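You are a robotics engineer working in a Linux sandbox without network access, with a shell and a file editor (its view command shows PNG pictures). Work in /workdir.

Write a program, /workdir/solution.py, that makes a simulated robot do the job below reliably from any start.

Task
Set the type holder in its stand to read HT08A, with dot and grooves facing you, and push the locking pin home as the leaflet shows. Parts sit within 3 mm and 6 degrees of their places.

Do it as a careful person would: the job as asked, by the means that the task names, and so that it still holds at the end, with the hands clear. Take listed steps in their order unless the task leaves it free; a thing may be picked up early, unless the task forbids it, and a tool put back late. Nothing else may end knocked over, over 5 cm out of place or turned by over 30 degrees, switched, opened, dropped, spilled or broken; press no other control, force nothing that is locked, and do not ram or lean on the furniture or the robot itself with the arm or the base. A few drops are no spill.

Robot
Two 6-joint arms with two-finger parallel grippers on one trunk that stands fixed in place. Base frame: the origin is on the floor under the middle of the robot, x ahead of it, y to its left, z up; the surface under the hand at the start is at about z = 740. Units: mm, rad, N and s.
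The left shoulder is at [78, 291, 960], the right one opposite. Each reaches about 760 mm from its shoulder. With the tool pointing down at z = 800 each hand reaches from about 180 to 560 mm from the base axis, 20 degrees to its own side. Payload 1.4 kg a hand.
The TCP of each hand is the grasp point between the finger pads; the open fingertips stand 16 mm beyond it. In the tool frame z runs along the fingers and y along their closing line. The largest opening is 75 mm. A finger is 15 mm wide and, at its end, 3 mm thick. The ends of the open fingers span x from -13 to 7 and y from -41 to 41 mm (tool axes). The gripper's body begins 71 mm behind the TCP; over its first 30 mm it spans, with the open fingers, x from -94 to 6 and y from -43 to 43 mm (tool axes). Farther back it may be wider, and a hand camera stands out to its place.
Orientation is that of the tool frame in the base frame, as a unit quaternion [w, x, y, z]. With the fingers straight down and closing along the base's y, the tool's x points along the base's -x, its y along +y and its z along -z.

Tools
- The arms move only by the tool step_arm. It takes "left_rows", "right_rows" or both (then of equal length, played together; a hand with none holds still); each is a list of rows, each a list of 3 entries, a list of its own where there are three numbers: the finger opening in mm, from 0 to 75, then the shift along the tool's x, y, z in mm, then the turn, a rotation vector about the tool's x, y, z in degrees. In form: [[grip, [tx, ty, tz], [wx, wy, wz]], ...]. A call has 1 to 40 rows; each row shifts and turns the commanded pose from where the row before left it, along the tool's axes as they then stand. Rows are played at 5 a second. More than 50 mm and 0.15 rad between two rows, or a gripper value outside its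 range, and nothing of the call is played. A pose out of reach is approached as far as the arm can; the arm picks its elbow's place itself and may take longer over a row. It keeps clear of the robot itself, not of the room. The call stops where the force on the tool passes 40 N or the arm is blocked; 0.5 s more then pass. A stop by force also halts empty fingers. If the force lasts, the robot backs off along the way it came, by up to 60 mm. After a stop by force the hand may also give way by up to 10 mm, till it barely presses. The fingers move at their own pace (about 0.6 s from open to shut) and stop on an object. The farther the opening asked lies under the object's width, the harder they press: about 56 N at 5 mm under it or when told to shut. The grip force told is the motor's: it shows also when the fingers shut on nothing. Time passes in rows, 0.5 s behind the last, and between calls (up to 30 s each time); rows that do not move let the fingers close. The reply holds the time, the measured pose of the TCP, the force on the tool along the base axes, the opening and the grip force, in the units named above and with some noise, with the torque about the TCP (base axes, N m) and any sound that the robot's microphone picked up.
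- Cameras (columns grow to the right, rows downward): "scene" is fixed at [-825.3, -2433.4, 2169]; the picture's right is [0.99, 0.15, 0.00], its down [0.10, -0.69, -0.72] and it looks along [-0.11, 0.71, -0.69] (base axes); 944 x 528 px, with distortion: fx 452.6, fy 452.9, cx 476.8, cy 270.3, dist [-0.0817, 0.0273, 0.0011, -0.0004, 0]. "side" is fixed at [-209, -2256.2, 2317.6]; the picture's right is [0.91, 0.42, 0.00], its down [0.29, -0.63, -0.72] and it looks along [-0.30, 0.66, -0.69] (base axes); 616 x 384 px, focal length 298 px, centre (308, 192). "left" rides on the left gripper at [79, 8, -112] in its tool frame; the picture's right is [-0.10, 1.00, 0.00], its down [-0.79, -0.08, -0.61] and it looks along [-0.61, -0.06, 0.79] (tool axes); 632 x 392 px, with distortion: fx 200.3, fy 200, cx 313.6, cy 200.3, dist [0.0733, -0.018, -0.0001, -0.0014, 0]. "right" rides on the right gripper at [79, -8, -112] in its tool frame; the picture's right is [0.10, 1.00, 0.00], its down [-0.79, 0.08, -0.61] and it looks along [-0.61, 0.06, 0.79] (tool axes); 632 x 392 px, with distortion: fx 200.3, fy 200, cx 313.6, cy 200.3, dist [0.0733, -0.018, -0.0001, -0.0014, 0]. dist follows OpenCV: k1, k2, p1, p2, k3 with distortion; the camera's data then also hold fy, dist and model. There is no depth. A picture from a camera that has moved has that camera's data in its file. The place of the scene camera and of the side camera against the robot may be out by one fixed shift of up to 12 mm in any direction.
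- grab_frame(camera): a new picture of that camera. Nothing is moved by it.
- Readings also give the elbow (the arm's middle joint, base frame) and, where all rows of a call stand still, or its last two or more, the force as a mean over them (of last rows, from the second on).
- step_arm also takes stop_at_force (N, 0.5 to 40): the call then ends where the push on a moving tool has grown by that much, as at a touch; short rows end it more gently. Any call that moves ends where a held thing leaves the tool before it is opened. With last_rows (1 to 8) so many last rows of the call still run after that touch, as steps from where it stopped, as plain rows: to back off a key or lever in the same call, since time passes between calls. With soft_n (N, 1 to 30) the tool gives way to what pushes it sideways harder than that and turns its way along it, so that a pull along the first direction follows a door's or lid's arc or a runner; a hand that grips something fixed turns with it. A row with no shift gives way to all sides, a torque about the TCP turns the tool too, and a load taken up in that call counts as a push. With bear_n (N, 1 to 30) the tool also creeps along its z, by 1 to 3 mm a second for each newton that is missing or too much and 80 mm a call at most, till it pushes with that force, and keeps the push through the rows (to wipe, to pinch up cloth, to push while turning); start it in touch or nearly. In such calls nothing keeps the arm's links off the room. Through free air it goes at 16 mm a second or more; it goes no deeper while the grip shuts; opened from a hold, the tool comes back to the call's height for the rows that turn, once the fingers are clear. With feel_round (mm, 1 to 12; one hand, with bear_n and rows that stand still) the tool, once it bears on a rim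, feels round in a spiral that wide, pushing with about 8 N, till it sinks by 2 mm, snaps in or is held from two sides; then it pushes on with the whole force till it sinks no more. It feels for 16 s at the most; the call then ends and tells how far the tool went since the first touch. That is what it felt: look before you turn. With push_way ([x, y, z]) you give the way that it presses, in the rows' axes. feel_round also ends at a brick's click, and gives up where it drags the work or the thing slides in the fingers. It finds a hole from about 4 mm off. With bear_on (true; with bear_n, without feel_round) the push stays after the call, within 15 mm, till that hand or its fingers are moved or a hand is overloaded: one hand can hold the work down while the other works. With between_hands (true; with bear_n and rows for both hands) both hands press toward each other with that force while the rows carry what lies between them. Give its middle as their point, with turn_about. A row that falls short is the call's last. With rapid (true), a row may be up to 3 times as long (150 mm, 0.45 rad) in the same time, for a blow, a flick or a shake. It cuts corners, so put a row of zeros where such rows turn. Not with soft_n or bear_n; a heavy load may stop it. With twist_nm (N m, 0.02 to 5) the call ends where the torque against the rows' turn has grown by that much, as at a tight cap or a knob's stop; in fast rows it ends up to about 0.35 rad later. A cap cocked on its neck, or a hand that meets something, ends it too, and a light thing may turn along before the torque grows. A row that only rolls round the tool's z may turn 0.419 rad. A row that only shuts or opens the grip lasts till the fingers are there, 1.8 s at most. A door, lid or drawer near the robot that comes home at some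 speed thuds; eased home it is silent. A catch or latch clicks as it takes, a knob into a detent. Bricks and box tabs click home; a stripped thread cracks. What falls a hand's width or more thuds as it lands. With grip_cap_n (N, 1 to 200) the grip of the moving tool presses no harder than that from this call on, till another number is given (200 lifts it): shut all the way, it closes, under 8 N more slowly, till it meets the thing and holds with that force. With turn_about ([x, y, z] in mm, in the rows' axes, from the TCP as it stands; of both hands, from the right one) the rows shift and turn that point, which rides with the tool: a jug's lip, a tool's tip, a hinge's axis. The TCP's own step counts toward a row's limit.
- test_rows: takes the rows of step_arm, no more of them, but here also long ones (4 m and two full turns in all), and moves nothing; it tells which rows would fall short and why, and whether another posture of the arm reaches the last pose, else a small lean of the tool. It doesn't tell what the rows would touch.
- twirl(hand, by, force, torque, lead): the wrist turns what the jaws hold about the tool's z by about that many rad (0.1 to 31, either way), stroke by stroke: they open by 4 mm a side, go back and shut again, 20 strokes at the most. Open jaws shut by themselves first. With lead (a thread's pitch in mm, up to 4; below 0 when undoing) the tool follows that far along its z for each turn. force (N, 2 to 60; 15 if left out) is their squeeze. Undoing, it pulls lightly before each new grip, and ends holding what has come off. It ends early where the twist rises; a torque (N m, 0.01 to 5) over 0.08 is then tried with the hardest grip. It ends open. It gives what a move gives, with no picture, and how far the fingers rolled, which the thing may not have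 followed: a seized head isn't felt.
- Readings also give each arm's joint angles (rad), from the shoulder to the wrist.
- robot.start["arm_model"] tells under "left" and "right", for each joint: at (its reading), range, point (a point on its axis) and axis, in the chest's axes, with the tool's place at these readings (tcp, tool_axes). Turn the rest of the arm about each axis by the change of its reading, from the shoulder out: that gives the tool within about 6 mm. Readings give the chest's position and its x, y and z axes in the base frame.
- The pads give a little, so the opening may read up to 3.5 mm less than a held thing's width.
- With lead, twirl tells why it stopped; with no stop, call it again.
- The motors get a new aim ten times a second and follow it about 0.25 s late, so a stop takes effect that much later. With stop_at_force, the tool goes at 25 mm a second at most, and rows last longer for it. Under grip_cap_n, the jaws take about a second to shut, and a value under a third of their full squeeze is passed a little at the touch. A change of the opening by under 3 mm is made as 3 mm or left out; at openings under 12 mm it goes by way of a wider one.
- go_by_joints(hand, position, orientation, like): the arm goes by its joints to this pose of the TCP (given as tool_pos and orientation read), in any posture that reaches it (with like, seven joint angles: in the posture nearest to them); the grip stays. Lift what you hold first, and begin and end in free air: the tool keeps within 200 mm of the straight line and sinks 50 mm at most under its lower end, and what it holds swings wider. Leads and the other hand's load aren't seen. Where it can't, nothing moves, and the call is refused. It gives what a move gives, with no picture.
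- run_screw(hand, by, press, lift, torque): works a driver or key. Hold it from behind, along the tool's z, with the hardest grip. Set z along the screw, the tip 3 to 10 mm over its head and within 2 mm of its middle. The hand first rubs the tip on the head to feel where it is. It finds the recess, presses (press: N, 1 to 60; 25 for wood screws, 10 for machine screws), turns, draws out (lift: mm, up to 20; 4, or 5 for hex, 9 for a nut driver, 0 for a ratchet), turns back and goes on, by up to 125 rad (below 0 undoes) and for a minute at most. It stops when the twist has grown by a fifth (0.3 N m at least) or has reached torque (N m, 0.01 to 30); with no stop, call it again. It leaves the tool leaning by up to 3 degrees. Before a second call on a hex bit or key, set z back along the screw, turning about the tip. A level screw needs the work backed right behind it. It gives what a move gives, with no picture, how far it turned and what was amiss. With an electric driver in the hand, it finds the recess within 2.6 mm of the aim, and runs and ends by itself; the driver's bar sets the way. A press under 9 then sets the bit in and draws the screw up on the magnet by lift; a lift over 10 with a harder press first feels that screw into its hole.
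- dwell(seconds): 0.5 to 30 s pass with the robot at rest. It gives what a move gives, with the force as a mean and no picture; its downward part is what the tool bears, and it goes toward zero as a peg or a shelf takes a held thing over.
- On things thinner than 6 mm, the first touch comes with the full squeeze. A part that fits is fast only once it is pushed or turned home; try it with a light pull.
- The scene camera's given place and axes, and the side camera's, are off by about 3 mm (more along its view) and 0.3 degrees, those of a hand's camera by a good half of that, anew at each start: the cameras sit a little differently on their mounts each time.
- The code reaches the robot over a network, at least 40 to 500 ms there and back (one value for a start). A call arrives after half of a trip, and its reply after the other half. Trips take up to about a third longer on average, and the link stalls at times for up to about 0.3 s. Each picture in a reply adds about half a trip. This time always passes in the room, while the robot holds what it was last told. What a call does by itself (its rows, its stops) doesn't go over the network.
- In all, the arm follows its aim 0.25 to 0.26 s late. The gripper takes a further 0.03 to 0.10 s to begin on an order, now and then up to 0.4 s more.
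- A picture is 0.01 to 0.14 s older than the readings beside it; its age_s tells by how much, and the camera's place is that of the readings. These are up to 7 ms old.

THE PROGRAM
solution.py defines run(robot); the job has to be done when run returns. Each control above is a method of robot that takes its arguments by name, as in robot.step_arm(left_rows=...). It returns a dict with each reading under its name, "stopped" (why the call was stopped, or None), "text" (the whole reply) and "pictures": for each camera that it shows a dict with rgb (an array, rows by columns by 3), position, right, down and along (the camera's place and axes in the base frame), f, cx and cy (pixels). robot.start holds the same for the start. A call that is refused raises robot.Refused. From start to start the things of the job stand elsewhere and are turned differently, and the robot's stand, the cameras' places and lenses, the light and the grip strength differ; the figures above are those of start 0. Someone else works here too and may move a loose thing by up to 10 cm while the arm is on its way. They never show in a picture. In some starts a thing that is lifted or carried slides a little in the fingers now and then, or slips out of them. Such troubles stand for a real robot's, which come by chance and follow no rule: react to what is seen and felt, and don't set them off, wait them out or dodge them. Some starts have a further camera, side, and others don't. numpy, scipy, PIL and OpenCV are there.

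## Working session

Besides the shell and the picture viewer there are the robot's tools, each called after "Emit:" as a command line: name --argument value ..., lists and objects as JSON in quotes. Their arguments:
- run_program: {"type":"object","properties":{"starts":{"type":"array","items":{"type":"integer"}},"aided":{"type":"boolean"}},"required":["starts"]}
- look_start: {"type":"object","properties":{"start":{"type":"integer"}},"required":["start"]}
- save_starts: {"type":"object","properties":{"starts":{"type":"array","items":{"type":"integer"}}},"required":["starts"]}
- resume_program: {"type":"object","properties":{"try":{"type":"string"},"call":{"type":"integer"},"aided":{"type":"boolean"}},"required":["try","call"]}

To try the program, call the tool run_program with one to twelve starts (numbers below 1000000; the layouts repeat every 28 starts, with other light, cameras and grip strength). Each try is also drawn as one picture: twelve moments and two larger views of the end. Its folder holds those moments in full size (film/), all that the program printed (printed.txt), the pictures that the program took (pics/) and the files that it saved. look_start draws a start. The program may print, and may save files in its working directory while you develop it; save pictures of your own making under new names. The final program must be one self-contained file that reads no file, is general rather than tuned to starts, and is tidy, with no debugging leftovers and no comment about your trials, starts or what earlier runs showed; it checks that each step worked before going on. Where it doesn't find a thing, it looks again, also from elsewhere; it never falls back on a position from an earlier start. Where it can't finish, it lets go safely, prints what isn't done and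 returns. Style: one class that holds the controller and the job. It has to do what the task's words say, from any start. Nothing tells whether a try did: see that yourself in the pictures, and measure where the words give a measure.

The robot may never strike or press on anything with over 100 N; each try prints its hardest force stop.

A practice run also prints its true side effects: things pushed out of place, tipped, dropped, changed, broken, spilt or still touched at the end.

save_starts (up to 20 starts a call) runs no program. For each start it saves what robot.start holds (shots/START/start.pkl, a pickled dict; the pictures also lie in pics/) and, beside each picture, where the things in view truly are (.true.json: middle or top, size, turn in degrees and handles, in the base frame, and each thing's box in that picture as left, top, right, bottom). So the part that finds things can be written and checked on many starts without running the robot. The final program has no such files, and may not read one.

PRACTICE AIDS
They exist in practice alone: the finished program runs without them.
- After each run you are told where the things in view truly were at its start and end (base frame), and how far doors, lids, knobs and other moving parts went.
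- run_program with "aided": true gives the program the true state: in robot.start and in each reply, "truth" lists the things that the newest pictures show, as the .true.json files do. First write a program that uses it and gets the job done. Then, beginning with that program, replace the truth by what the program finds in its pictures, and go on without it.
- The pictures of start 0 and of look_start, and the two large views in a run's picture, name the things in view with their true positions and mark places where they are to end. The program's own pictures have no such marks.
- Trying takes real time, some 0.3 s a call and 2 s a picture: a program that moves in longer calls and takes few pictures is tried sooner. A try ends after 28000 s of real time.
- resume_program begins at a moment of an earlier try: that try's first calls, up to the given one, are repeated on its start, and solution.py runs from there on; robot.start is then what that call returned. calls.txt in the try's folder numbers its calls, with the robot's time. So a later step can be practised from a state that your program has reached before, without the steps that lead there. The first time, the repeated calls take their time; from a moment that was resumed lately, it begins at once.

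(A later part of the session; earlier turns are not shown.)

```bash
cd /workdir; cat src/m_ctrl.py src/n_find.py
```

```text
# ---------------------------------------------------------------- the robot and its job

ORDER = ("holder", *WORD, "pin")
PROBES = [(0, 0), (-3.5, 0), (3.5, 0), (-2, 3), (2, -3), (2, 3), (-2, -3), (-7, 0), (7, 0)]  # mm down and aside
STIFFNESS = np.array([300, 380, 340, 23, 27, 20.0])  # N m / rad
FRICTION = np.radians([0.06, 0.28, 0.14, 0.38, 0.40, 0.42])
BACKLASH = np.radians(0.1)
NUDGES = np.radians(0.7) * hadamard(8)[:, 1:7]  # small moves that leave each joint's play on a known side
CRUISE = 825.0  # the lowest point of a hand and its load in travel
PARKED = {"left": leaning(290, 335, 950), "right": leaning(310, -370, 950)}
OUTLOOKS = leaning(0, 0, 0, *lattice(range(-180, 180, 20), range(-45, 31, 15), (-25, 0, 25)).T)
SPOKES = rz(np.arange(0, 360, 15))[:, :3, 0]
SIGHTS = unit([(0, 0, 1), (0, -0.4, 1), (0.7, -0.2, 1), (-0.7, -0.2, 1)])  # in a camera's frame
SURVEY = {"left": [(260, 290, 900, -10, 0, -30), (360, 320, 900, -80, -5, -15), (520, 290, 890, -100, -15, 10),
                   (540, 180, 900, -120, -5, 30), (350, 100, 910, -130, -30, 20), (490, 40, 890, -130, 10, 5),
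                   (230, 70, 930, 0, 15, 20), (510, 30, 900, 70, -25, -25), (470, 340, 890, 80, 20, 10),
                   (280, 220, 900, 110, -25, 15), (270, 260, 950, 80, 5, -35)],
          "right": [(350, -200, 900, -90, -30, 15), (230, -10, 950, -20, 20, 25), (440, -220, 890, -80, 25, -5),
                    (420, 60, 900, -40, -25, 10), (280, -90, 900, 100, -25, -5), (520, 30, 900, 120, -20, -25),
                    (430, -210, 890, 100, 35, 5), (540, -130, 920, 130, 0, -30), (240, -210, 960, 90, 30, -5)]}


class Trouble(Exception):
    """A step that did not work."""


def other_hand(hand):
    return HANDS[hand == "left"]


class TypeSetter:
    """Drives both arms and does the job."""

    def __init__(self, robot):
        self.robot = robot
        self.reply = robot.start
        self.things, self.fixed, self.parts, self.last_seen = [], [], {}, {}
        self.misses, self.failures = [], []
        self.stand = self.area = self.room = self.table = None
        self.surveys = 0
        self.arms = {hand: arm_geometry(robot.start["arm_model"][hand]) for hand in HANDS}
        for hand, arm in self.arms.items():
            picture = robot.start["pictures"][hand]
            tool = robot.start["arm_model"][hand]
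            arm.aim = axes_frame(tool["tool_axes"], np.array(tool["tcp"]) + SHOULDER_Z * EZ)
            arm.mount = inv(arm.aim) @ camera_pose(picture)
            arm.lens = lens_of(picture)
            arm.q = arm.goal = solve_joints(arm, arm.aim)[0]
            arm.errors, arm.lag, arm.slack, arm.trim = USUAL_ERRORS, np.zeros(6), np.zeros(6), np.zeros(6)
            arm.grip, arm.hue, arm.held, arm.masks = 75.0, None, None, {}

    # ------------------------------------------------------------ readings

    def note(self, reply):
        self.reply = reply
        for hand, arm in self.arms.items():
            q = solve_joints(arm, read_pose(reply, hand))[0]
            arm.q, arm.lag = q, np.clip(arm.lag + (q - arm.q) / BACKLASH, -1, 1)
            if arm.held:
                arm.held.pose = self.tool(hand) @ arm.held.grip
        return reply

    def frames(self, hand):
        """Where the links and the tool truly are."""
        arm = self.arms[hand]
        return base_error(arm) @ link_frames(arm, arm.q + joint_error(arm, gravity_load(link_frames(arm, arm.q)), arm.lag))

    def tool(self, hand):
        return self.frames(hand)[6]

    def motor_angles(self, hand, pose):
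        """The joint readings at which the tool truly has this pose."""
        arm = self.arms[hand]
        q = solve_joints(arm, inv(base_error(arm)) @ pose)[0]
        return q - joint_error(arm, gravity_load(link_frames(arm, q)), arm.lag)

    def opening(self, hand):
        return self.reply[hand + "_width"]

    def holding(self, thing):
        return next((hand for hand in HANDS if self.arms[hand].held is thing), None)

    def clear_pixels(self, hand, view):
        """Where the robot itself is not in a camera's picture."""
        arm, other, width = self.arms[hand], other_hand(hand), round(self.opening(hand))
        if width not in arm.masks:
            arm.masks[width] = own_hand_mask(arm.lens, true_mount(arm), width)
        return 1 - (arm.masks[width] | other_arm_mask(view, self.frames(other), self.opening(other)))

    def look(self, hand):
        arm = self.arms[hand]
        picture = self.robot.grab_frame(camera=hand)["pictures"][hand]
        q = solve_joints(arm, camera_pose(picture) @ inv(arm.mount))[0]
        view = Record(hand=hand, rgb=picture["rgb"], lens=arm.lens, q=q, lag=arm.lag, scatter=np.zeros(6),
                      load=gravity_load(link_frames(arm, q)))
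        place_view(arm, view)
        view.clear = self.clear_pixels(hand, view)
        add_colours(view)
        add_edges(view)
        if arm.hue is not None:
            mark_table(view, arm.hue)
        view.reckoned = view.pose
        if self.table:
            align(view, self.table)
        return view

    # ------------------------------------------------------------ room to move

    def others(self, *apart):
        """The known things but these and those in the hands."""
        return [thing for thing in self.things if not self.holding(thing) and thing not in apart]

    def distance(self, P, apart=()):
        """How far points are from the table, the trunk and all that stands on the table."""
        d = P[..., 2] - TALLEST if self.room is None else room_distance(self.room, P)
        near = P[..., 0] < 230
        d[near] = np.minimum(d[near], box_distance(P[near], TRUNK))
        low = P[..., 2] < TALLEST + 50
        P, gap = P[low], d[low]
        for thing in self.others(*apart):
            near = np.sum((P - thing.pose[:3, 3]) ** 2, axis=1) < (thing.shape.radius + 30) ** 2
            gap[near] = np.minimum(gap[near], box_distance(apply(inv(thing.pose), P[near]), thing.shape.boxes))
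        d[low] = gap
        return d

    def body(self, hand, poses, opening, load):
        """Points of the hand, its load and the forearm at each tool pose, and the room to allow round each."""
        points, room = hand_points(round(self.opening(hand) if opening is None else opening))
        if load is not None:
            points, room = np.vstack([points, load]), np.r_[room, np.zeros(len(load))]
        beads, radii = arm_beads(link_frames(self.arms[hand], solve_joints(self.arms[hand], poses)[0]))
        return np.concatenate([apply(poses, points), beads[:, 5:]], axis=1), np.r_[room, radii[5:]]

    def clearance(self, hand, poses, opening=None, load=None, apart=()):
        """The room that an arm has at each tool pose; load holds points that ride in the tool."""
        bodies = (self.body(hand, some, opening, load) for some in np.array_split(poses, len(poses) // 200 + 1))
        guard = np.min(box_distance(apply(poses, GUARD_BALLS[:, :3]), GUARD_BOX) - GUARD_BALLS[:, 3], axis=1)
        return np.minimum(np.concatenate([np.min(self.distance(P, apart) - room, axis=1) for P, room in bodies]), guard)

    def arm_gap(self, hand, poses):
        """The room between the arms with one of them at each tool pose."""
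        other = other_hand(hand)
        P, room = self.body(hand, np.asarray(poses), None, self.load(hand))
        some = (np.arange(len(room)) % 5 == 0) | (room > 10)
        P, frames = P[:, some], self.frames(other)
        centres, sizes = arm_beads(frames)
        gap = np.minimum(box_distance(apply(inv(frames[6]), P), HAND_OUTLINE),
                         np.min(norm(P[:, :, None] - centres) - sizes, axis=2) - 20)
        held = self.arms[other].held
        if held:
            gap = np.minimum(gap, box_distance(apply(inv(held.pose), P), held.shape.boxes))
        return np.min(gap - room[some], axis=1) - 10

    def freedom(self, hand, poses):
        return np.minimum(self.clearance(hand, poses, load=self.load(hand)), self.arm_gap(hand, poses))

    def load(self, hand):
        held = self.arms[hand].held
        return None if held is None else apply(held.grip, held.shape.skin)

    def joint_line(self, hand, A, B, stride=32.0):
        """Tool poses from A to B with all joints moving evenly."""
        arm = self.arms[hand]
        a, b = solve_joints(arm, np.array([A, B]))[0]
        poses = tool_pose(arm, np.linspace(a, b, 21))
        pace = max(norm(np.diff(poses[:, :3, 3], axis=0)).max() / stride,
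                   angle_between(poses[1:], poses[:-1]).max() / (stride * 0.19))
        return list(tool_pose(arm, np.linspace(a, b, int(20 * pace) + 2)[1:]))

    def route(self, hand, goal):
        """Stops on a free way to the goal, or None."""
        start = self.tool(hand)
        ends = np.array([start, goal])
        least = np.minimum(self.freedom(hand, ends) - 1.5, 15)
        tried = {}

        def free(A, B):
            key = A.tobytes() + B.tobytes()
            if key not in tried:
                poses = np.array(self.joint_line(hand, A, B, 14.0))
                gone = norm(poses[:, None, :3, 3] - ends[:, :3, 3])
                need = np.minimum((least + 0.15 * gone).min(axis=1), 15)
                tried[key] = np.all(self.freedom(hand, poses) >= need)
            return tried[key]

        def above(M):
            inward = unit((self.arms[hand].links[0] - M[:3, 3]) * [1, 1, 0])
            poses = [moved(M, up * EZ + back * inward) for up in (35, 70, 110, 160) for back in (0, 45, -45)]
            return [M] + [pose for pose in poses if solve_joints(self.arms[hand], pose)[1] > 0.05]

        side = 1 if hand == "left" else -1
        hubs = [[]] + [[leaning(x, side * y, 960, -20 * side, 15)] for x, y in ((380, 220), (330, 330), (400, 80))]
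        ways = [[start, A, *hub, B, goal] for hub in hubs for A in above(start) for B in above(goal)]
        ways.sort(key=lambda way: norm(np.diff(np.array(way)[:, :3, 3], axis=0)).sum() + 200 * len(way))
        for way in ways:
            if free(*way[:2]) and free(*way[-2:]) and all(free(A, B) for A, B in zip(way[1:-2], way[2:-1])):
                return way
        return None

    # ------------------------------------------------------------ motion

    def rows(self, hand, aims):
        """The rows that take the arm's aim through these poses, and where they leave it."""
        arm, rows = self.arms[hand], []
        end = arm.aim
        for aim in aims:
            count = int(max(norm(aim[:3, 3] - end[:3, 3]) / 45, angle_between(aim, end) / 8)) + 1
            for pose in between(end, aim, count):
                step = inv(end) @ pose
                move, turn = step[:3, 3].round(1), np.degrees(rotation_vector(step)).round(1)
                rows.append([float(arm.grip), move.tolist(), turn.tolist()])
                end = end @ frame(rotation(np.radians(turn)), move)
        return rows, end

    def play(self, hand, aims):
        arm = self.arms[hand]
        rows, arm.aim = self.rows(hand, aims)
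        for first in range(0, len(rows), 40):
            reply = self.note(self.robot.step_arm(**{hand + "_rows": rows[first:first + 40]}))
            if reply["stopped"] or "out of reach" in reply["text"]:
                arm.aim = read_pose(reply, hand)
                arm.slack, arm.trim = np.zeros(6), np.zeros(6)
                raise Trouble(f"the {hand} arm stopped short: {reply['stopped'] or 'out of reach'}")

    def follow(self, hand, poses, force=np.zeros(3), at=np.zeros(3), hold=2):
        """Moves through poses, with leads for friction, the load and a force (one, or one per pose) at a tool point."""
        arm, aims = self.arms[hand], []
        weight = arm.held.shape.weight if arm.held else 0.0
        for pose, push in zip(poses, np.broadcast_to(force, (len(poses), 3))):
            goal, margin = solve_joints(arm, pose)
            if margin < -0.3:
                raise Trouble(f"a place is out of the {hand} arm's reach")
            arm.slack, arm.goal = np.clip(arm.slack + 2 * (goal - arm.goal), -FRICTION, FRICTION), goal
            q = self.motor_angles(hand, pose)
            frames = link_frames(arm, q)
            torque = (push @ jacobian(frames, apply(frames[6], at))[:3]
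                      + weight * jacobian(frames, apply(frames[6], 15 * EZ))[2]) / 1000
            aims.append(tool_pose(arm, q + arm.slack + arm.trim + torque / STIFFNESS))
        self.play(hand, aims + aims[-1:] * hold)

    def straight(self, hand, pose, stride=12.0, **options):
        start = self.tool(hand)
        count = int(max(norm(pose[:3, 3] - start[:3, 3]), angle_between(start, pose) / 0.3) / stride) + 1
        self.follow(hand, between(start, pose, count), **options)

    def settle(self, hand, pose, within=0.9):
        arm = self.arms[hand]
        for _ in range(5):
            tool = self.tool(hand)
            if norm(tool[:3, 3] - pose[:3, 3]) < within and angle_between(tool, pose) < 0.6 * within:
                break
            short = self.motor_angles(hand, pose) - arm.q
            arm.slack = np.clip(arm.slack + 1.5 * short, -FRICTION, FRICTION)
            arm.trim = arm.trim + 0.5 * short
            self.follow(hand, [pose], hold=1)

    def travel(self, hand, goal):
        """Goes by a free way, if there is one."""
        way = self.route(hand, goal) if self.arm_gap(hand, [goal])[0] > 0 else None
        if not way:
            return False
        poses = [pose for A, B in zip(way, way[1:]) if A is way[0] or not np.allclose(A, B)
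                 for pose in self.joint_line(hand, A, B)]
        if self.arm_gap(hand, poses).min() < 50:
            aims = [tool_pose(self.arms[hand], self.motor_angles(hand, pose)) for pose in poses]
            if "would meet" in self.robot.test_rows(**{hand + "_rows": self.rows(hand, aims)[0][:40]})["text"]:
                return False
        self.follow(hand, poses, hold=3)
        return True

    def give_way(self, hand, poses):
        """Takes the other arm away if it is near these poses."""
        if self.arm_gap(hand, poses).min() < 30:
            self.park(other_hand(hand))

    def move(self, hand, goal, further=()):
        self.give_way(hand, [goal, *further])
        if not self.travel(hand, goal):
            self.park(other_hand(hand))
            if not self.travel(hand, goal):
                raise Trouble(f"no free way for the {hand} arm")

    def park(self, hand):
        if norm(self.tool(hand)[:3, 3] - PARKED[hand][:3, 3]) > 30 and not self.travel(hand, PARKED[hand]):
            raise Trouble(f"no free way back for the {hand} arm")

    def raised(self, hand, tool, way=EZ):
        """The tool's pose drawn up to the height of travel, or as near to it as the arm reaches."""
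        lowest = self.body(hand, tool[None], None, self.load(hand))[0][..., 2].min()
        poses = moved(tool, np.outer(np.linspace(0, max(CRUISE - lowest, 10) / way[2], 12), way))
        return poses[np.flatnonzero(np.r_[solve_joints(self.arms[hand], poses[1:])[1] < 0.03, True])[0]]

    def rise(self, hand):
        tool = self.tool(hand)
        high = self.raised(hand, tool, EZ if self.arms[hand].held else way_up(tool))
        self.follow(hand, [twisted(tool, twist_between(tool, high) * share) for share in np.linspace(0.2, 1, 9) ** 2])

    def set_grip(self, hand, opening):
        self.arms[hand].grip = opening
        self.play(hand, [self.arms[hand].aim])

    # ------------------------------------------------------------ looking

    def look_at(self, hand, points, liking, reach=(175, 215, 270, 330, 400)):
        """A picture of the points from the free place whose line of sight is liked best, or None."""
        arm, points, here = self.arms[hand], np.array(points), self.tool(hand)
        targets = apply(arm.mount, (np.array(reach)[:, None, None] * SIGHTS).reshape(-1, 3))
        poses = (shift(*points.mean(axis=0)) @ OUTLOOKS[:, None] @ shift(*-targets.T)).reshape(-1, 4, 4)
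        poses = np.concatenate([[here], poses[solve_joints(arm, poses)[1] > 0.12]])
        sights = (poses @ arm.mount)[:, :3, 3] - points.mean(axis=0)
        merits = (liking(unit(sights)) - np.maximum(norm(sights), reach[0]) / 700 - angle_between(poses, here) / 1500
                  - norm(poses[:, :3, 3] - here[:3, 3]) / 4000 + 0.1 * (np.arange(len(poses)) == 0))
        order, tried = np.argsort(-merits), 0
        things = [thing for thing in self.others() if box_distance(apply(inv(thing.pose), points), thing.shape.boxes).min() > 0]
        for some in np.array_split(order, len(order) // 60 + 1):
            for i in some[(self.clearance(hand, poses[some]) > 18) & (self.arm_gap(hand, poses[some]) > 33)]:
                view = Record(lens=arm.lens, pose=poses[i] @ true_mount(arm))
                view.clear = erode(self.clear_pixels(hand, view), 9)
                ray = points.mean(axis=0) + np.outer(np.arange(25, 150, 5), unit(sights[i]))
                if in_sight(view, points, things).all() and (self.room is None or room_distance(self.room, ray).min() > 0):
                    if i == 0 or self.travel(hand, poses[i]):
                        return self.look(hand)
                    tried += 1
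                    if tried > 3:
                        return None
        return None

    def look_from(self, points, direction, reach=(175, 215, 270)):
        """A picture of the points from about this direction, by the free hand that is better placed."""
        middle, free = np.mean(points, axis=0), [hand for hand in HANDS if not self.arms[hand].held]

        def nearest_sight(hand):
            arm = self.arms[hand]
            poses = shift(*middle) @ OUTLOOKS @ shift(*-apply(arm.mount, reach[0] * EZ))
            sights = unit((poses @ arm.mount)[:, :3, 3] - middle) @ direction
            return np.max(sights * (solve_joints(arm, poses)[1] > 0.12)) - norm(self.tool(hand)[:3, 3] - middle) / 4000

        for hand in sorted(free, key=nearest_sight, reverse=True):
            other = other_hand(hand)
            if other in free and norm(self.tool(other)[:2, 3] - middle[:2]) < 250:
                self.travel(other, PARKED[other])
            view = self.look_at(hand, points, lambda sights: 2 * sights @ direction, reach)
            if view:
                return view
        return None

    def look_round(self, point, count=6):
        """Pictures of a place and its surroundings from all sides."""
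        point = np.r_[point[:2], TABLE + 45]
        views = [self.look_from([point], unit([np.cos(angle), np.sin(angle), 1.1 + 0.7 * (k % 2)]), (230, 270))
                 for k, angle in enumerate(np.linspace(0, 2 * np.pi, count, endpoint=False))]
        return [view for view in views if view]

    def survey(self, turn=0):
        """Pictures of the whole table from both hands."""
        views = []
        for hand in HANDS[::-1]:
            self.park(other_hand(hand))
            for k, place in enumerate(SURVEY[hand]):
                pose = leaning(*place) @ rz(turn)
                q, margin = solve_joints(self.arms[hand], pose)
                if margin > 0.03 and self.travel(hand, pose):
                    self.follow(hand, [tool_pose(self.arms[hand], q + NUDGES[k % 8])], hold=1)
                    views.append(self.look(hand))
        return views

    def calibrate(self, views):
        for hand, arm in self.arms.items():
            own = [view for view in views if view.hand == hand]
            arm.hue = table_hue(own)
            for view in own:
                mark_table(view, arm.hue)
        for reach, cell, sigma, step in ((16, 3, 5, 16), (8, 1.5, 1.5, 28), (4, 1.2, 0.7, 24)):
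            adjust_errors(self.arms, views, match_table(views, reach, cell, step), sigma)
        for arm in self.arms.values():
            arm.masks = {}
        self.table = table_map(views)

    # ------------------------------------------------------------ finding things

    def take_stock(self):
        """Calibrates the arms, finds the stand and the parts, and maps what else is on the table."""
        views = self.survey()
        self.calibrate(views)
        for turn in (20, -20, None):
            solid, extent = hull(vote(views))
            self.stand = find_fixture(STAND, views, solid, extent, 25)
            if self.stand and self.stand.agreement > 0.4:
                break
            if turn is None:
                raise Trouble("the stand isn't found")
            views = views[::2] + self.survey(turn)
        self.things, self.fixed = [self.stand], [self.stand]
        self.area = extent & (VOXELS[:, 1].reshape(GRID)[..., 0] > self.stand.pose[1, 3] - 330)
        for shape, name in ((TYPE_BLOCK, None), (HOLDER, "holder"), (HOLDER_BLOCK, None), (PIN, "pin"), (TYPE, "type")):
            if name:
                self.search(shape, views, self.area)
            else:
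                block = find_fixture(shape, views, solid, self.area, 45, self.things)
                self.things += [block] if block and block.agreement > 0.4 else []
        self.room = map_room(views, self.things, self.stand)

    def search(self, shape, views, area):
        """Looks in pictures for parts of a shape and takes note of those that show well."""
        votes, known = vote(views), self.others()
        if shape is TYPE:
            found, least = find_types(views, votes, area[..., None], known), 0.6
        elif shape is HOLDER:
            found, least = find_holder(views, hull(votes)[0], area, known), 0.44
        else:
            found, least = find_pin(views, votes, area, known), 0.36
        for thing in found:
            resting = shape is not PIN and come_to_rest(thing, views, known)
            likely = thing.agreement > (0.47 if resting and shape is TYPE else least)
            if thing.evidence > READABLE or likely and (shape is not TYPE or abs(sunk(thing, known)) < 4):
                self.things.append(thing)
                self.enrol(thing)
        if self.room:
            clear_room(self.room, [thing for thing in found if thing in self.things and thing.sure])

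    def enrol(self, thing):
        """Files a part under its name, in place of any earlier sighting."""
        self.parts = {name: part for name, part in self.parts.items() if part is not thing}
        if thing.shape is not TYPE or thing.evidence > READABLE:
            earlier = self.parts.get(thing.name, thing)
            if earlier is not thing and earlier not in self.fixed:
                self.forget(earlier)
            self.parts.setdefault(thing.name, thing)

    def forget(self, thing):
        self.things = [other for other in self.things if other is not thing]
        self.parts = {name: part for name, part in self.parts.items() if part is not thing}

    def inspect(self, thing):
        """Looks at a part from more sides until it is sure what it is and which way it faces."""
        def sides():
            for normal in np.array([EZ, -EZ, -EY, EY, EX, -EX] if thing.shape is TYPE else [-EY, EY]) @ thing.pose[:3, :3].T:
                yield normal, 0
            for swing in (-25, 25) if thing.evidence > 5 else ():
                for normal in np.array([EZ, -EY]) @ thing.pose[:3, :3].T:
                    yield normal, swing

        views, agreements, others, thing.inspected = [], [], self.others(thing), True
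        for normal, swing in sides():
            if thing.sure or normal[2] < -0.6:
                continue
            rim = np.max(thing.shape.boxes[0] @ thing.pose[:3, :3].T @ normal)
            view = self.look_from([thing.pose[:3, 3] + (rim + 1) * normal], apply(rz(swing), unit(normal + 0.6 * EZ)),
                                  (150, 180, 220))
            if view is None:
                continue
            shown = as_shown(thing, view, others)
            views, agreements = views + [view], agreements + [shown.agreement] * int(shown.samples > 35)
            if len(agreements) > 2 and np.mean(sorted(agreements)[-2:]) < 0.42:
                self.lose(thing)
                return False
            if thing.shape is TYPE:
                read_type(thing, read_view(view, shown.pose, others), others)
                self.enrol(thing)
            else:
                turn_to_dot(thing, views, others)
        return thing.sure
```

```bash
cd /workdir; cat src/p_plan.py src/q_job.py
```

```text
    # ------------------------------------------------------------ planning

    def effort(self, hand, tools, lift=35):
        """A quick guess of how awkward it is to come down to each tool pose; inf where it can't be done."""
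        tilt = np.degrees(np.arccos(np.clip(-tools[:, 2, 2], -1, 1)))
        costs, some = np.full(len(tools), np.inf), np.flatnonzero(tilt < 62)
        some = some[(np.min(tools[some, 2] @ HAND_CORNERS.T, axis=1) > TABLE + 1)
                    & (np.max(tools[some, 1] @ HAND_CORNERS.T, axis=1) < self.room.wall - 12)]
        margin = solve_joints(self.arms[hand], np.array([tools[some], shift(z=lift) @ tools[some]]))[1].min(axis=0)
        costs[some] = np.where(margin > 0.08, (tilt[some] / 35) ** 2 + 0.1 / np.maximum(margin, 0.08), np.inf)
        failures = sum((norm(tools[:, :3, 3] - failed[:3, 3]) < 15) & (angle_between(tools, failed) < 25)
                       for side, failed in self.failures if side == hand)
        return costs + 2.0 * failures

    def access(self, hand, thing, pose, grasps, skew=0):
        """The cost of each grasp of a thing at a pose, and the opening to come with."""
        tools = askew(pose @ grasps, skew)
        costs, openings = self.effort(hand, tools), np.zeros(len(grasps))
        some = np.flatnonzero(np.isfinite(costs))
        tools, best = tools[some], np.full(len(some), np.inf)
        for play, cost in ((16, 0), (8, 1.5)):
            opening, trying = round(thing.shape.width + play + 0.7 * abs(skew)), np.flatnonzero(best > cost + 1)
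            way = moved(tools[trying], np.array([0, 12, 30])[:, None, None] * way_up(tools[trying])).reshape(-1, 4, 4)
            room = self.clearance(hand, way, opening, apart=[thing])
            if thing.shape is HOLDER:
                room[box_distance(apply(inv(pose) @ way, hand_points(opening)[0][::3]), HOLDER.boxes).min(axis=1) < 3] = 0
            cost = cost + crowding(room.reshape(3, -1).min(axis=0))
            openings[some[trying[cost < best[trying]]]] = opening
            best[trying] = np.minimum(best[trying], cost)
        costs[some] += best
        return costs, openings

    def seating(self, hand, thing, seat, grasps):
        """The cost of seating a part with each grasp."""
        if hand not in seat.hands:
            return np.full(len(grasps), np.inf)
        stages = [seat_pose(seat, seat.hover, 0, seat.lean), seat_pose(seat, -1, 0, seat.lean),
                  seat_pose(seat, -seat.least), seat_pose(seat, -seat.depth)]
        costs = seat.cost + np.max([self.effort(hand, stage @ grasps, 0) for stage in stages[:3]], axis=0)
        some = np.flatnonzero(np.isfinite(costs))
        room = [self.clearance(hand, stage @ grasps[some], thing.shape.width + 4, apart=[thing]) for stage in stages]
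        costs[some] += crowding(np.min(room[:3], axis=0) + bool(self.holding(thing))) + 1.0 * (room[3] < 1.5)
        return costs

    def table_room(self, P, thing):
        """How far the spots under points are from the table's rim and from all that stands on it but the thing."""
        return at_voxels(self.room.table[..., None], P) * self.distance(P * [1, 1, 0] + (TABLE + 7) * EZ, [thing])

    def open_places(self, thing):
        """Frames on open parts of the table, and the cost of taking a part to each."""
        spots, radii = lattice(range(240, 600, 20), range(-200, 400, 20), [TABLE]), np.arange(0, 105, 8)
        free = np.all(self.table_room(spots[:, None, None] + radii[:, None, None] * SPOKES, thing) > 6, axis=2)
        free = radii[np.cumprod(free, axis=1).sum(axis=1) - 1] * free[:, 0]
        to_stand = norm(spots - self.stand.pose[:3, 3])
        costs = (120 / (free + 1.0) + norm(spots - thing.pose[:3, 3]) / 400 + to_stand / 600
                 + 9 * (free < min(thing.shape.reach, 30) + 10) + 9 * (to_stand < 110))
        places = distinct(shift(*spots.T), -costs, 10, np.zeros((1, 3)), 60)
        return places, costs[cKDTree(spots).query(places[:, :3, 3])[1]]

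    def resting_places(self, thing):
        """Poses in which a part could stand on open parts of the table, and their costs."""
        rests = [(place @ rz(yaw) @ rest, near + cost * (1 if thing.sure else 5))
                 for place, near in zip(*self.open_places(thing)) if near < 9
                 for rest, cost in thing.shape.rests for yaw in range(0, 360, 45)]
        poses, costs = np.array([pose for pose, _ in rests]).reshape(-1, 4, 4), np.array([cost for _, cost in rests])
        P = apply(poses, thing.shape.skin[::4])
        fits = np.all(self.table_room(P[:, :, None] + 14 * SPOKES[::4], thing) > 6, axis=(1, 2))
        return poses[fits], costs[fits]

    def plan(self, thing, seats, only, skew):
        """The next carry of a part: to its "seat", else to a "rest" where it can be gripped anew. None if there is no way."""
        grasps, weak, bearer = thing.shape.grasps, thing.shape.costs, self.holding(thing)
        if bearer:
            grasps, weak = np.concatenate([grasps, [inv(thing.grip)]]), np.r_[weak, np.inf]
            start, openings = np.full((2, 2, len(grasps)), np.inf)
            start[HANDS.index(bearer), -1] = 0
        else:
            start, openings = np.swapaxes([self.access(hand, thing, thing.pose, grasps, skew) for hand in HANDS], 0, 1)
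            start += weak + abs(skew) / 8
        if not np.isfinite(start).any():
            return None

        def carry(costs, **goal):
            side, k = np.unravel_index(costs.argmin(), costs.shape)[-2:]
            return Record(hand=HANDS[side], grasp=grasps[k], opening=openings[side, k], skew=skew, cost=costs.min(), **goal)

        direct, finish = None, np.inf
        if seats:
            ways = np.array([[self.seating(hand, thing, seat, grasps) for hand in HANDS] for seat in seats])
            finish, k = ways.min(axis=0), np.min(start + ways, axis=(1, 2)).argmin()
            if only != "rest" and np.isfinite(start + ways[k]).any():
                direct = carry(start + ways[k], seat=seats[k])
            if only == "seat" or direct and direct.cost < finish.min() + REGRASP:
                return direct
        rests, prices = self.resting_places(thing)
        efforts = np.array([[self.effort(hand, rest @ grasps) for hand in HANDS] for rest in rests]) + crowding(16)
        checked = []
        while len(rests) and len(checked) < 16:
            onward, worth = finish, prices
            for _ in range(3 if seats else 0):
                worth = prices + REGRASP + np.min(efforts + weak + onward, axis=(1, 2))
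                onward = np.minimum(finish, np.min(efforts + worth[:, None, None], axis=0))
            costs = np.min(start + efforts, axis=(1, 2)) + worth
            costs[checked] -= 0.3 * len(checked)
            k = costs.argmin()
            if not costs[k] < (direct.cost if direct else np.inf):
                break
            if k in checked:
                return carry(start + efforts[k] + worth[k], seat=None, rest=rests[k])
            efforts[k] = [self.access(hand, thing, rests[k], grasps)[0] for hand in HANDS]
            checked.append(k)
        return direct

    # ------------------------------------------------------------ handling

    def check_place(self, hand, thing, reach):
        """Makes sure from the hand's camera that a part still lies about where it was; gives its pose by the arm's reckoning."""
        view, before = self.look(hand), thing.pose
        refit(thing, [view], spread((2, 2, 0.4), (0.4, 0.4, 3)), across_view(view, before[:3, 3], reach) * [1, 1, 0],
              self.others(thing), reaches=(3, 2, 1.5, 1.5), wobble=0.2)
        if thing.samples < 25:
            thing.pose = before
        elif thing.agreement < 0.33 or norm(thing.pose[:3, 3] - before[:3, 3]) > reach + 2:
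            thing.pose = before
            self.lose(thing)
            raise Trouble(f"the {title(thing.name)} is not where it was")
        return view.reckoned @ inv(view.pose) @ thing.pose

    def grasp(self, thing, step):
        hand, arm = step.hand, self.arms[step.hand]
        tool = askew(thing.pose @ step.grasp, step.skew)
        way = way_up(tool)
        self.move(hand, self.raised(hand, tool, way), [tool])
        tool = askew(self.check_place(hand, thing, 9) @ step.grasp, step.skew)
        arm.grip = step.opening
        self.straight(hand, moved(tool, 28 * way), 14)
        tool = askew(self.check_place(hand, thing, 4) @ step.grasp, step.skew)
        self.straight(hand, moved(tool, 3 * way), 6)
        self.settle(hand, moved(tool, 3 * way))
        self.straight(hand, moved(tool, -thing.shape.sink * way), 2)
        self.set_grip(hand, 0)
        arm.held, thing.grip, thing.lifted = thing, inv(step.grasp), True
        self.check_hold(hand)

    def check_hold(self, hand):
        thing = self.arms[hand].held
        if not -3.5 < self.opening(hand) - thing.shape.width < 1.5:
            self.arms[hand].held = None
            self.lose(thing)
            raise Trouble(f"the {title(thing.name)} is not in the grip")

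    def lose(self, thing):
        if self.parts.get(thing.name) is thing or thing.lifted:
            self.last_seen[thing.name if thing.sure else None] = thing.pose[:3, 3]
        self.forget(thing)

    def two_views(self, hand, points, axis, anchored):
        """This hand's picture, and so many from the other hand that the points show from two sides of an axis."""
        held, views, eyes = [arm.held for arm in self.arms.values() if arm.held], [], []
        for k in range(3):
            across = unit(np.cross(axis, eyes[-1] if eyes else EZ))
            view = self.look_at(other_hand(hand), points, lambda sights: np.abs(sights @ across)) if k else self.look(hand)
            if view is None:
                break
            view.trusted = not anchored or anchor(view, self.fixed, self.others(*self.fixed) + held)
            views.append(view)
            if view.trusted and in_sight(view, np.array(points), ()).any():
                eyes.append(unit(view.pose[:3, 3] - np.mean(points, axis=0)))
            if len(eyes) == 2:
                break
        return views

    def measure_grip(self, hand, points, axis, anchored, anew=True):
        """Finds how the part sits in the hand; gives its pose in the tool as the arm reckons it."""
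        thing = self.arms[hand].held
        self.check_hold(hand)
        views, others, shape = self.two_views(hand, points, axis, anchored), self.others(), detailed(thing)
        tool = views[0].pose @ inv(true_mount(self.arms[hand]))
        poses, move, turn = [tool @ thing.grip], (1, 0.5, 1), (0.5, 1, 0.5)
        if anew:
            move, turn = (3, 0.7, 3), (0.7, 4, 0.7)
        if not views[0].trusted and len(views) > 2:
            views, move = views[1:], 3
        if anew:
            x, z, pitch = lattice(np.arange(-10, 11, 2), np.arange(-10, 11, 2), np.arange(-30, 31, 3)).T
            slid = tool @ shift(x, 0, z + PAD) @ ry(pitch) @ shift(z=-PAD) @ thing.grip
            poses += list(distinct(slid, edge_score(shape.sketch, slid, fit_for(shape, views), 1), 3, shape.boxes[0], 6))
        fits = [refit(sighting(shape, pose), views, spread(move, turn, tool), others=others,
                      wobble=0.3 if anchored else 0.8, reaches=(4, 3, 2, 2, 1.5, 1.5)[0 if anew else 2:]) for pose in poses]
        best = max(fits, key=lambda fit: fit.agreement + 0.08 * (fit is fits[0]))
        thing.pose, thing.agreement = best.pose, best.agreement
        thing.grip = inv(tool) @ best.pose
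        return inv(self.tool(hand)) @ best.pose

    def let_go(self, hand):
        arm = self.arms[hand]
        thing, arm.held = arm.held, None
        self.set_grip(hand, thing.shape.width + 9)
        self.rise(hand)
        self.set_grip(hand, 75)

    def set_down(self, hand, thing, rest):
        self.move(hand, self.raised(hand, rest @ inv(thing.grip)), [rest @ inv(thing.grip)])
        self.check_hold(hand)
        self.straight(hand, shift(z=25) @ rest @ inv(thing.grip), 12)
        tool = rest @ inv(self.measure_grip(hand, [apply(thing.pose, thing.shape.centre) - 10 * EZ], EZ, False))
        if not self.access(hand, thing, rest, inv(thing.grip)[None])[0][0] < np.inf:
            return self.rise(hand)
        self.straight(hand, shift(z=3) @ tool, 6)
        self.settle(hand, shift(z=3) @ tool)
        self.follow(hand, between(shift(z=3) @ tool, shift(z=-1) @ tool, 4),
                    np.outer(np.arange(4) > 1, -thing.shape.weight * EZ))
        self.let_go(hand)
        thing.pose = rest

    def lay_down(self, hand):
        """Lays what a hand holds on an open place, however it sits in the grip."""
        thing, load = self.arms[hand].held, self.load(hand)
        places, prices = self.open_places(thing)
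        tools = (places[:, None] @ OUTLOOKS).reshape(-1, 4, 4)
        tools = shift(z=TABLE + 2 - apply(tools, np.vstack([HAND_CORNERS[:, :3], load]))[..., 2].min(axis=1)) @ tools
        heights = apply(tools @ thing.grip, [thing.shape.centre])[:, 0, 2]
        costs = self.effort(hand, tools) + heights / 3 + np.repeat(prices, len(OUTLOOKS))
        some = np.argsort(costs)[:300]
        tool = tools[some[np.argmin(costs[some] + crowding(self.clearance(hand, tools[some], load=load)))]]
        with self.risking(hand, tool):
            self.move(hand, self.raised(hand, tool), [tool])
            self.straight(hand, tool, 5)
            self.let_go(hand)
        self.lose(thing)

    def lead_in(self, hand, thing, seat, grip):
        """Leans the part into the hole's mouth, rubs it to the far wall, sets it upright and lowers it.

        Gives whether it went in."""
        def tool(height, aside=0.0, lean=0.0):
            return seat_pose(seat, height, aside, lean) @ inv(grip)

        def lead(*stops):
            """A stop holds the rows to it, height, aside, lean, press, sideways force and that force's turn."""
            rows = np.vstack([np.linspace(a[1:], b[1:], b[0] + 1)[1:] for a, b in zip(stops, stops[1:])])
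            forces = rows[:, 4:5] * (rz(rows[:, 5])[:, :3, :3] @ unit(seat.low)) - np.outer(rows[:, 3], EZ)
            self.follow(hand, [tool(*row[:3]) for row in rows], forces @ seat.hole[:3, :3].T, apply(grip @ seat.foot, seat.low))
            return apply(inv(seat.hole) @ self.tool(hand) @ grip @ seat.foot, seat.low) - seat.low

        arm, bias, lean, press, slide = self.arms[hand], -seat.bias, seat.lean, seat.press, seat.slide
        self.straight(hand, tool(3, bias, lean), 2)
        self.settle(hand, tool(3, bias, lean), 0.7)
        rim = lead((0, 3, bias, lean, 0, 0, 0), (4, -2, bias, lean, press, 0, 0), (1, -2, bias, lean, press, 0, 0))[2] - seat.dip
        arm.goal = solve_joints(arm, tool(rim, bias, lean))[0]
        rubbing = [(3, rim, 0, lean, seat.keep, slide, turn) for turn in (0, seat.rub, -seat.rub, seat.rub, -seat.rub, 0)]
        upright, entered = (8, rim - 3, 0, 0, press, slide / 2, 0), (3, -11, 0, 0, press, slide / 4, 0)
        lead((0, rim, bias, lean, seat.keep, 0, 0), *rubbing)
        at = lead(rubbing[-1], upright)
        if at[2] > -2 or norm(at[:2]) > 7 or lead(upright, entered)[2] > -6.5:
            return False
        depths = np.linspace(seat.least, seat.depth, 9)
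        room = self.clearance(hand, [seat_pose(seat, -depth) @ inv(thing.grip) for depth in depths])
        depth = depths[np.flatnonzero(np.r_[room[1:] < 1.5, True])[0]]
        push = seat.push if depth == seat.depth else press
        lead(entered, (int(depth / 4), -depth, 0, 0, press, 0, 0), (3, -depth, 0, 0, push, 0, 0))
        return True

    def find_bore(self, hand, seat, grip):
        """Pokes round the bore's mouth with the pin's tip; gives whether it went in."""
        for down, aside in PROBES:
            outside, inside = (seat.hole @ shift(down, aside, height) @ inv(grip @ seat.foot) for height in (5, -19))
            self.straight(hand, outside, 6)
            self.settle(hand, outside)
            self.straight(hand, inside, 3, hold=3)
            if (inv(seat.hole) @ self.tool(hand) @ grip @ seat.foot)[2, 3] < -11:
                return True
            self.straight(hand, outside, 6)
        return False

    def drive(self, hand, seat, grip):
        """Pushes the pin along the bore, harder where it sticks and firmly at the end."""
        start, way = self.tool(hand), -seat.hole[:3, 2]
        length = seat.depth + 2 + (inv(seat.hole) @ start @ grip @ seat.foot)[2, 3]
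        stops, push = [0.0], 0
        while push < seat.push:
            gone = (self.tool(hand)[:3, 3] - start[:3, 3]) @ way
            if gone < stops[-1] - 4 or stops[-1] >= length:
                stops, push = stops[-1:], push + 4
            else:
                stops, push = spaced(stops[-1], min(max(gone, stops[-1]) + 16, length), 4)[1:], 0
            self.follow(hand, moved(start, np.outer(stops, way)), push * way, grip[:3, 3])

    def insert(self, hand, thing, seat):
        axis, mouth, grip = seat.hole[:3, 2], seat.hole[:3, 3], thing.grip

        def tool(height, aside=0.0, lean=seat.lean):
            return seat_pose(seat, height, aside, lean) @ inv(grip)

        self.move(hand, self.raised(hand, tool(seat.hover, 2)), [tool(0), tool(-seat.least, 0, 0)])
        for height, aside in ((seat.hover, 2), (6, -seat.bias / 2)):
            self.check_hold(hand)
            self.straight(hand, tool(height, aside), 8)
            grip = self.measure_grip(hand, [mouth + 2 * axis, apply(thing.pose @ seat.foot, -EZ)], axis, True,
                                     height == seat.hover)
            if not self.seating(hand, thing, seat, inv(thing.grip)[None])[0] < np.inf:
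                return self.rise(hand)
        self.give_way(hand, [tool(0), tool(-seat.least - 30, 0, 0), shift(z=50) @ tool(-seat.least, 0, 0)])
        entered = False
        try:
            entered = self.find_bore(hand, seat, grip) if thing.shape is PIN else self.lead_in(hand, thing, seat, grip)
        finally:
            if not entered:
                self.straight(hand, tool(seat.hover), 6)
        if not entered:
            self.misses.append((thing.name, seat.index))
            raise Trouble(f"the {title(thing.name)} didn't go in")
        self.finish(hand, thing, seat, grip)

    def finish(self, hand, thing, seat, grip):
        """Takes a part that has entered its seat home, lets go of it and checks it."""
        try:
            if thing.shape is PIN:
                self.drive(hand, seat, grip)
        finally:
            self.follow(hand, [self.tool(hand)], -thing.shape.weight * EZ)
            self.let_go(hand)
        self.check_seat(thing, seat, [self.look(hand)])

    def check_seat(self, thing, seat, views):
        """Measures from the front how far a part stands out of its seat. If it is home, it counts as fixed."""
        axis, home, others = seat.hole[:3, 2], seat_pose(seat, -seat.depth), self.others(thing)
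        thing.pose = home
        for side in (0, -0.6, 0.6):
            front = self.look_from([seat.hole[:3, 3] + 8 * axis], unit(self.stand.pose[:3, :3] @ [side, -1, 0.7]))
            views = views + [front] * bool(front)
            seen = [view for view in views if anchor(view, self.fixed, self.others(*self.fixed))]
            thing.pose = home
            refit(thing, seen, spread((0.7, 0.7, 4), 1.2, seat.hole), np.outer(np.arange(-1, seat.depth + 3, 0.7), axis),
                  others, reaches=(2, 2, 1.5, 1.5), wobble=0.3)
            proud = (thing.pose[:3, 3] - home[:3, 3]) @ axis
            if thing.agreement > 0.36 and proud < 1.5:
                break
        if thing.agreement < 0.36:
            self.lose(thing)
            raise Trouble(f"the {title(thing.name)} isn't seen in its place")
        if thing.shape is TYPE:
            read = sighting(TYPE, thing.pose)
            read_type(read, sum(read_view(view, thing.pose, others) for view in seen), others)
            if read.sure and (read.name != thing.name or angle_between(read.pose, home) > 45):
                self.forget(thing)
                self.things.append(read)
                self.enrol(read)
                raise Trouble(f"the slot for {thing.name} reads wrong")
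        if proud > 1.8:
            raise Trouble(f"the {title(thing.name)} isn't home")
        self.fixed.append(thing)

    # ------------------------------------------------------------ the job

    def seats(self, name):
        seats = holder_seats(self.stand.pose)
        if name != "holder":
            holder = self.parts["holder"].pose if self.done("holder") else seat_pose(seats[0], -seats[0].depth)
            seats = pin_seats(holder) if name == "pin" else type_seats(holder, WORD.index(name))
        for index, seat in enumerate(seats):
            seat.index, seat.cost = index, seat.cost + self.misses.count((name, index))
        return seats

    def best_plan(self, thing, seats, only):
        """The plan for a part; one with a skew grip if there is none, or if grips have failed here."""
        step, bearer = self.plan(thing, seats, only, 0), self.holding(thing)
        failures = sum(norm(tool[:3, 3] - thing.pose[:3, 3]) < thing.shape.reach + 15 for _, tool in self.failures)
        if bearer or only == "seat" or step and failures < 2:
            return step
        steps = [step] + [self.plan(thing, seats, only, skew) for skew in (20, -20, 40, -40)]
        return min(filter(None, steps), key=lambda step: step.cost, default=None)

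    def carry(self, thing, seats, only=None):
        """One carry of a part: to its seat or to an open place, as the plan has it. Gives whether there was a way."""
        step = self.best_plan(thing, seats, only)
        if step is None and self.holding(thing):
            self.lay_down(self.holding(thing))
            return True
        step = step or seats and only != "seat" and self.best_plan(thing, (), "rest")
        if step:
            self.perform(thing, step, only == "seat")
        return bool(step)

    def perform(self, thing, step, entered):
        if not self.holding(thing):
            with self.risking(step.hand, askew(thing.pose @ step.grasp, step.skew)):
                self.grasp(thing, step)
                if entered:
                    return self.finish(step.hand, thing, step.seat, thing.grip)
                self.rise(step.hand)
                self.check_hold(step.hand)
        if step.seat:
            with self.risking(step.hand, seat_pose(step.seat, -step.seat.least) @ step.grasp):
                self.insert(step.hand, thing, step.seat)
        else:
            with self.risking(step.hand, step.rest @ step.grasp):
                self.set_down(step.hand, thing, step.rest)

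    @contextmanager
    def risking(self, hand, tool):
        """If a step fails, later plans shun its tool pose."""
        self.failures.append((hand, tool))
        yield
        self.failures.pop()

    def put_aside(self, thing):
        return self.carry(thing, self.seats(thing.name) if thing.sure and thing.name in ORDER else (), "rest")

    def make_room(self, part, boxes, pose, gap):
        """Puts aside the nearest other loose part of the job within a gap of some boxes; gives whether there was one."""
        things = [thing for thing in self.others(part, *self.fixed) if thing.name in ORDER]
        gaps = [box_distance(apply(inv(pose) @ thing.pose, thing.shape.skin), boxes).min() for thing in things]
        return any(self.put_aside(things[i]) for i in np.argsort(gaps) if gaps[i] < gap)

    def done(self, name):
        return self.parts.get(name) in self.fixed

    def unread(self):
        return [thing for thing in self.things if thing.shape is TYPE and self.parts.get(thing.name) is not thing]

    def find(self, name):
        """One more effort to find a part: where it was last seen, among unread types, or all over the table."""
        shape = {"holder": HOLDER, "pin": PIN}.get(name, TYPE)
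        unread = self.unread() if shape is TYPE else []
        fresh = [thing for thing in unread if not thing.inspected]
        loose = [thing for thing in unread if thing.pose[2, 3] < TABLE + 19 or set(LETTERS) - set(WORD) <= set(self.parts)]
        if name in self.last_seen or None in self.last_seen:
            point = self.last_seen.pop(name if name in self.last_seen else None)
            near = norm(VOXELS[:, :2] - point[:2]).reshape(GRID)[..., 0] < 190
            self.search(shape, self.look_round(point), self.area & near)
        elif fresh:
            self.inspect(max(fresh, key=merit))
        elif loose:
            thing = max(loose, key=merit)
            thing.inspected = False
            self.carry(thing, self.seats(name), "rest")
        else:
            self.surveys += 1
            self.search(shape, self.survey(20 * (-1) ** self.surveys), self.area)

    def advance(self, name):
        """The next thing to be done for a part."""
        thing, seats = self.parts.get(name), self.seats(name)
        for arm in self.arms.values():
            if arm.held:
                return self.carry(thing, seats) if arm.held is thing else self.put_aside(arm.held)
        if thing is None:
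            return self.find(name)
        if not thing.sure and not self.inspect(thing):
            if self.parts.get(name) is not thing:
                return None
            only = "rest"
        else:
            boxes, gap = (HOLDER.hiding, 38) if name == "holder" else (thing.shape.boxes, 8)
            if self.make_room(thing, boxes, seat_pose(seats[0], -seats[0].depth), gap):
                return None
            foot = (inv(seats[0].hole) @ thing.pose @ seats[0].foot)[:3, 3]
            only = "seat" if name == "pin" and norm(foot[:2]) < 6 and foot[2] < 0 else None
        if not self.carry(thing, seats, only) and not self.make_room(thing, thing.shape.boxes, thing.pose, 90):
            self.lose(thing)
            raise Trouble(f"no way to grip the {title(name)}")

    def recover(self):
        """Brings both hands up clear, open unless they still hold a part."""
        for hand, arm in self.arms.items():
            try:
                if arm.held:
                    self.check_hold(hand)
                    self.rise(hand)
            except Trouble as trouble:
                print(trouble)
            if not arm.held and arm.grip < 75:
                self.set_grip(hand, max(arm.grip, 24, self.opening(hand) + 9))
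                self.rise(hand)
                self.set_grip(hand, 75)

    def attempt(self, action, *arguments):
        """Does an action; after a mishap it tells of it and gets the hands clear."""
        try:
            return action(*arguments)
        except (Trouble, self.robot.Refused, ValueError, IndexError) as mishap:
            print(mishap)
            if action != self.recover:
                self.attempt(self.recover)

    def work(self):
        self.attempt(self.take_stock)
        for name in ORDER if self.room else ():
            for _ in range(30):
                if not self.done(name):
                    self.attempt(self.advance, name)
            if not self.done(name):
                break
        for hand, arm in self.arms.items():
            for _ in range(2):
                if arm.held:
                    self.attempt(self.put_aside, arm.held)
            self.attempt(self.park, hand)
        missing = [title(name) for name in ORDER if not self.done(name)]
        print("Not in place: " + ", ".join(missing) if missing else f"The holder reads {WORD} and is locked.")


def run(robot):
    TypeSetter(robot).work()
```

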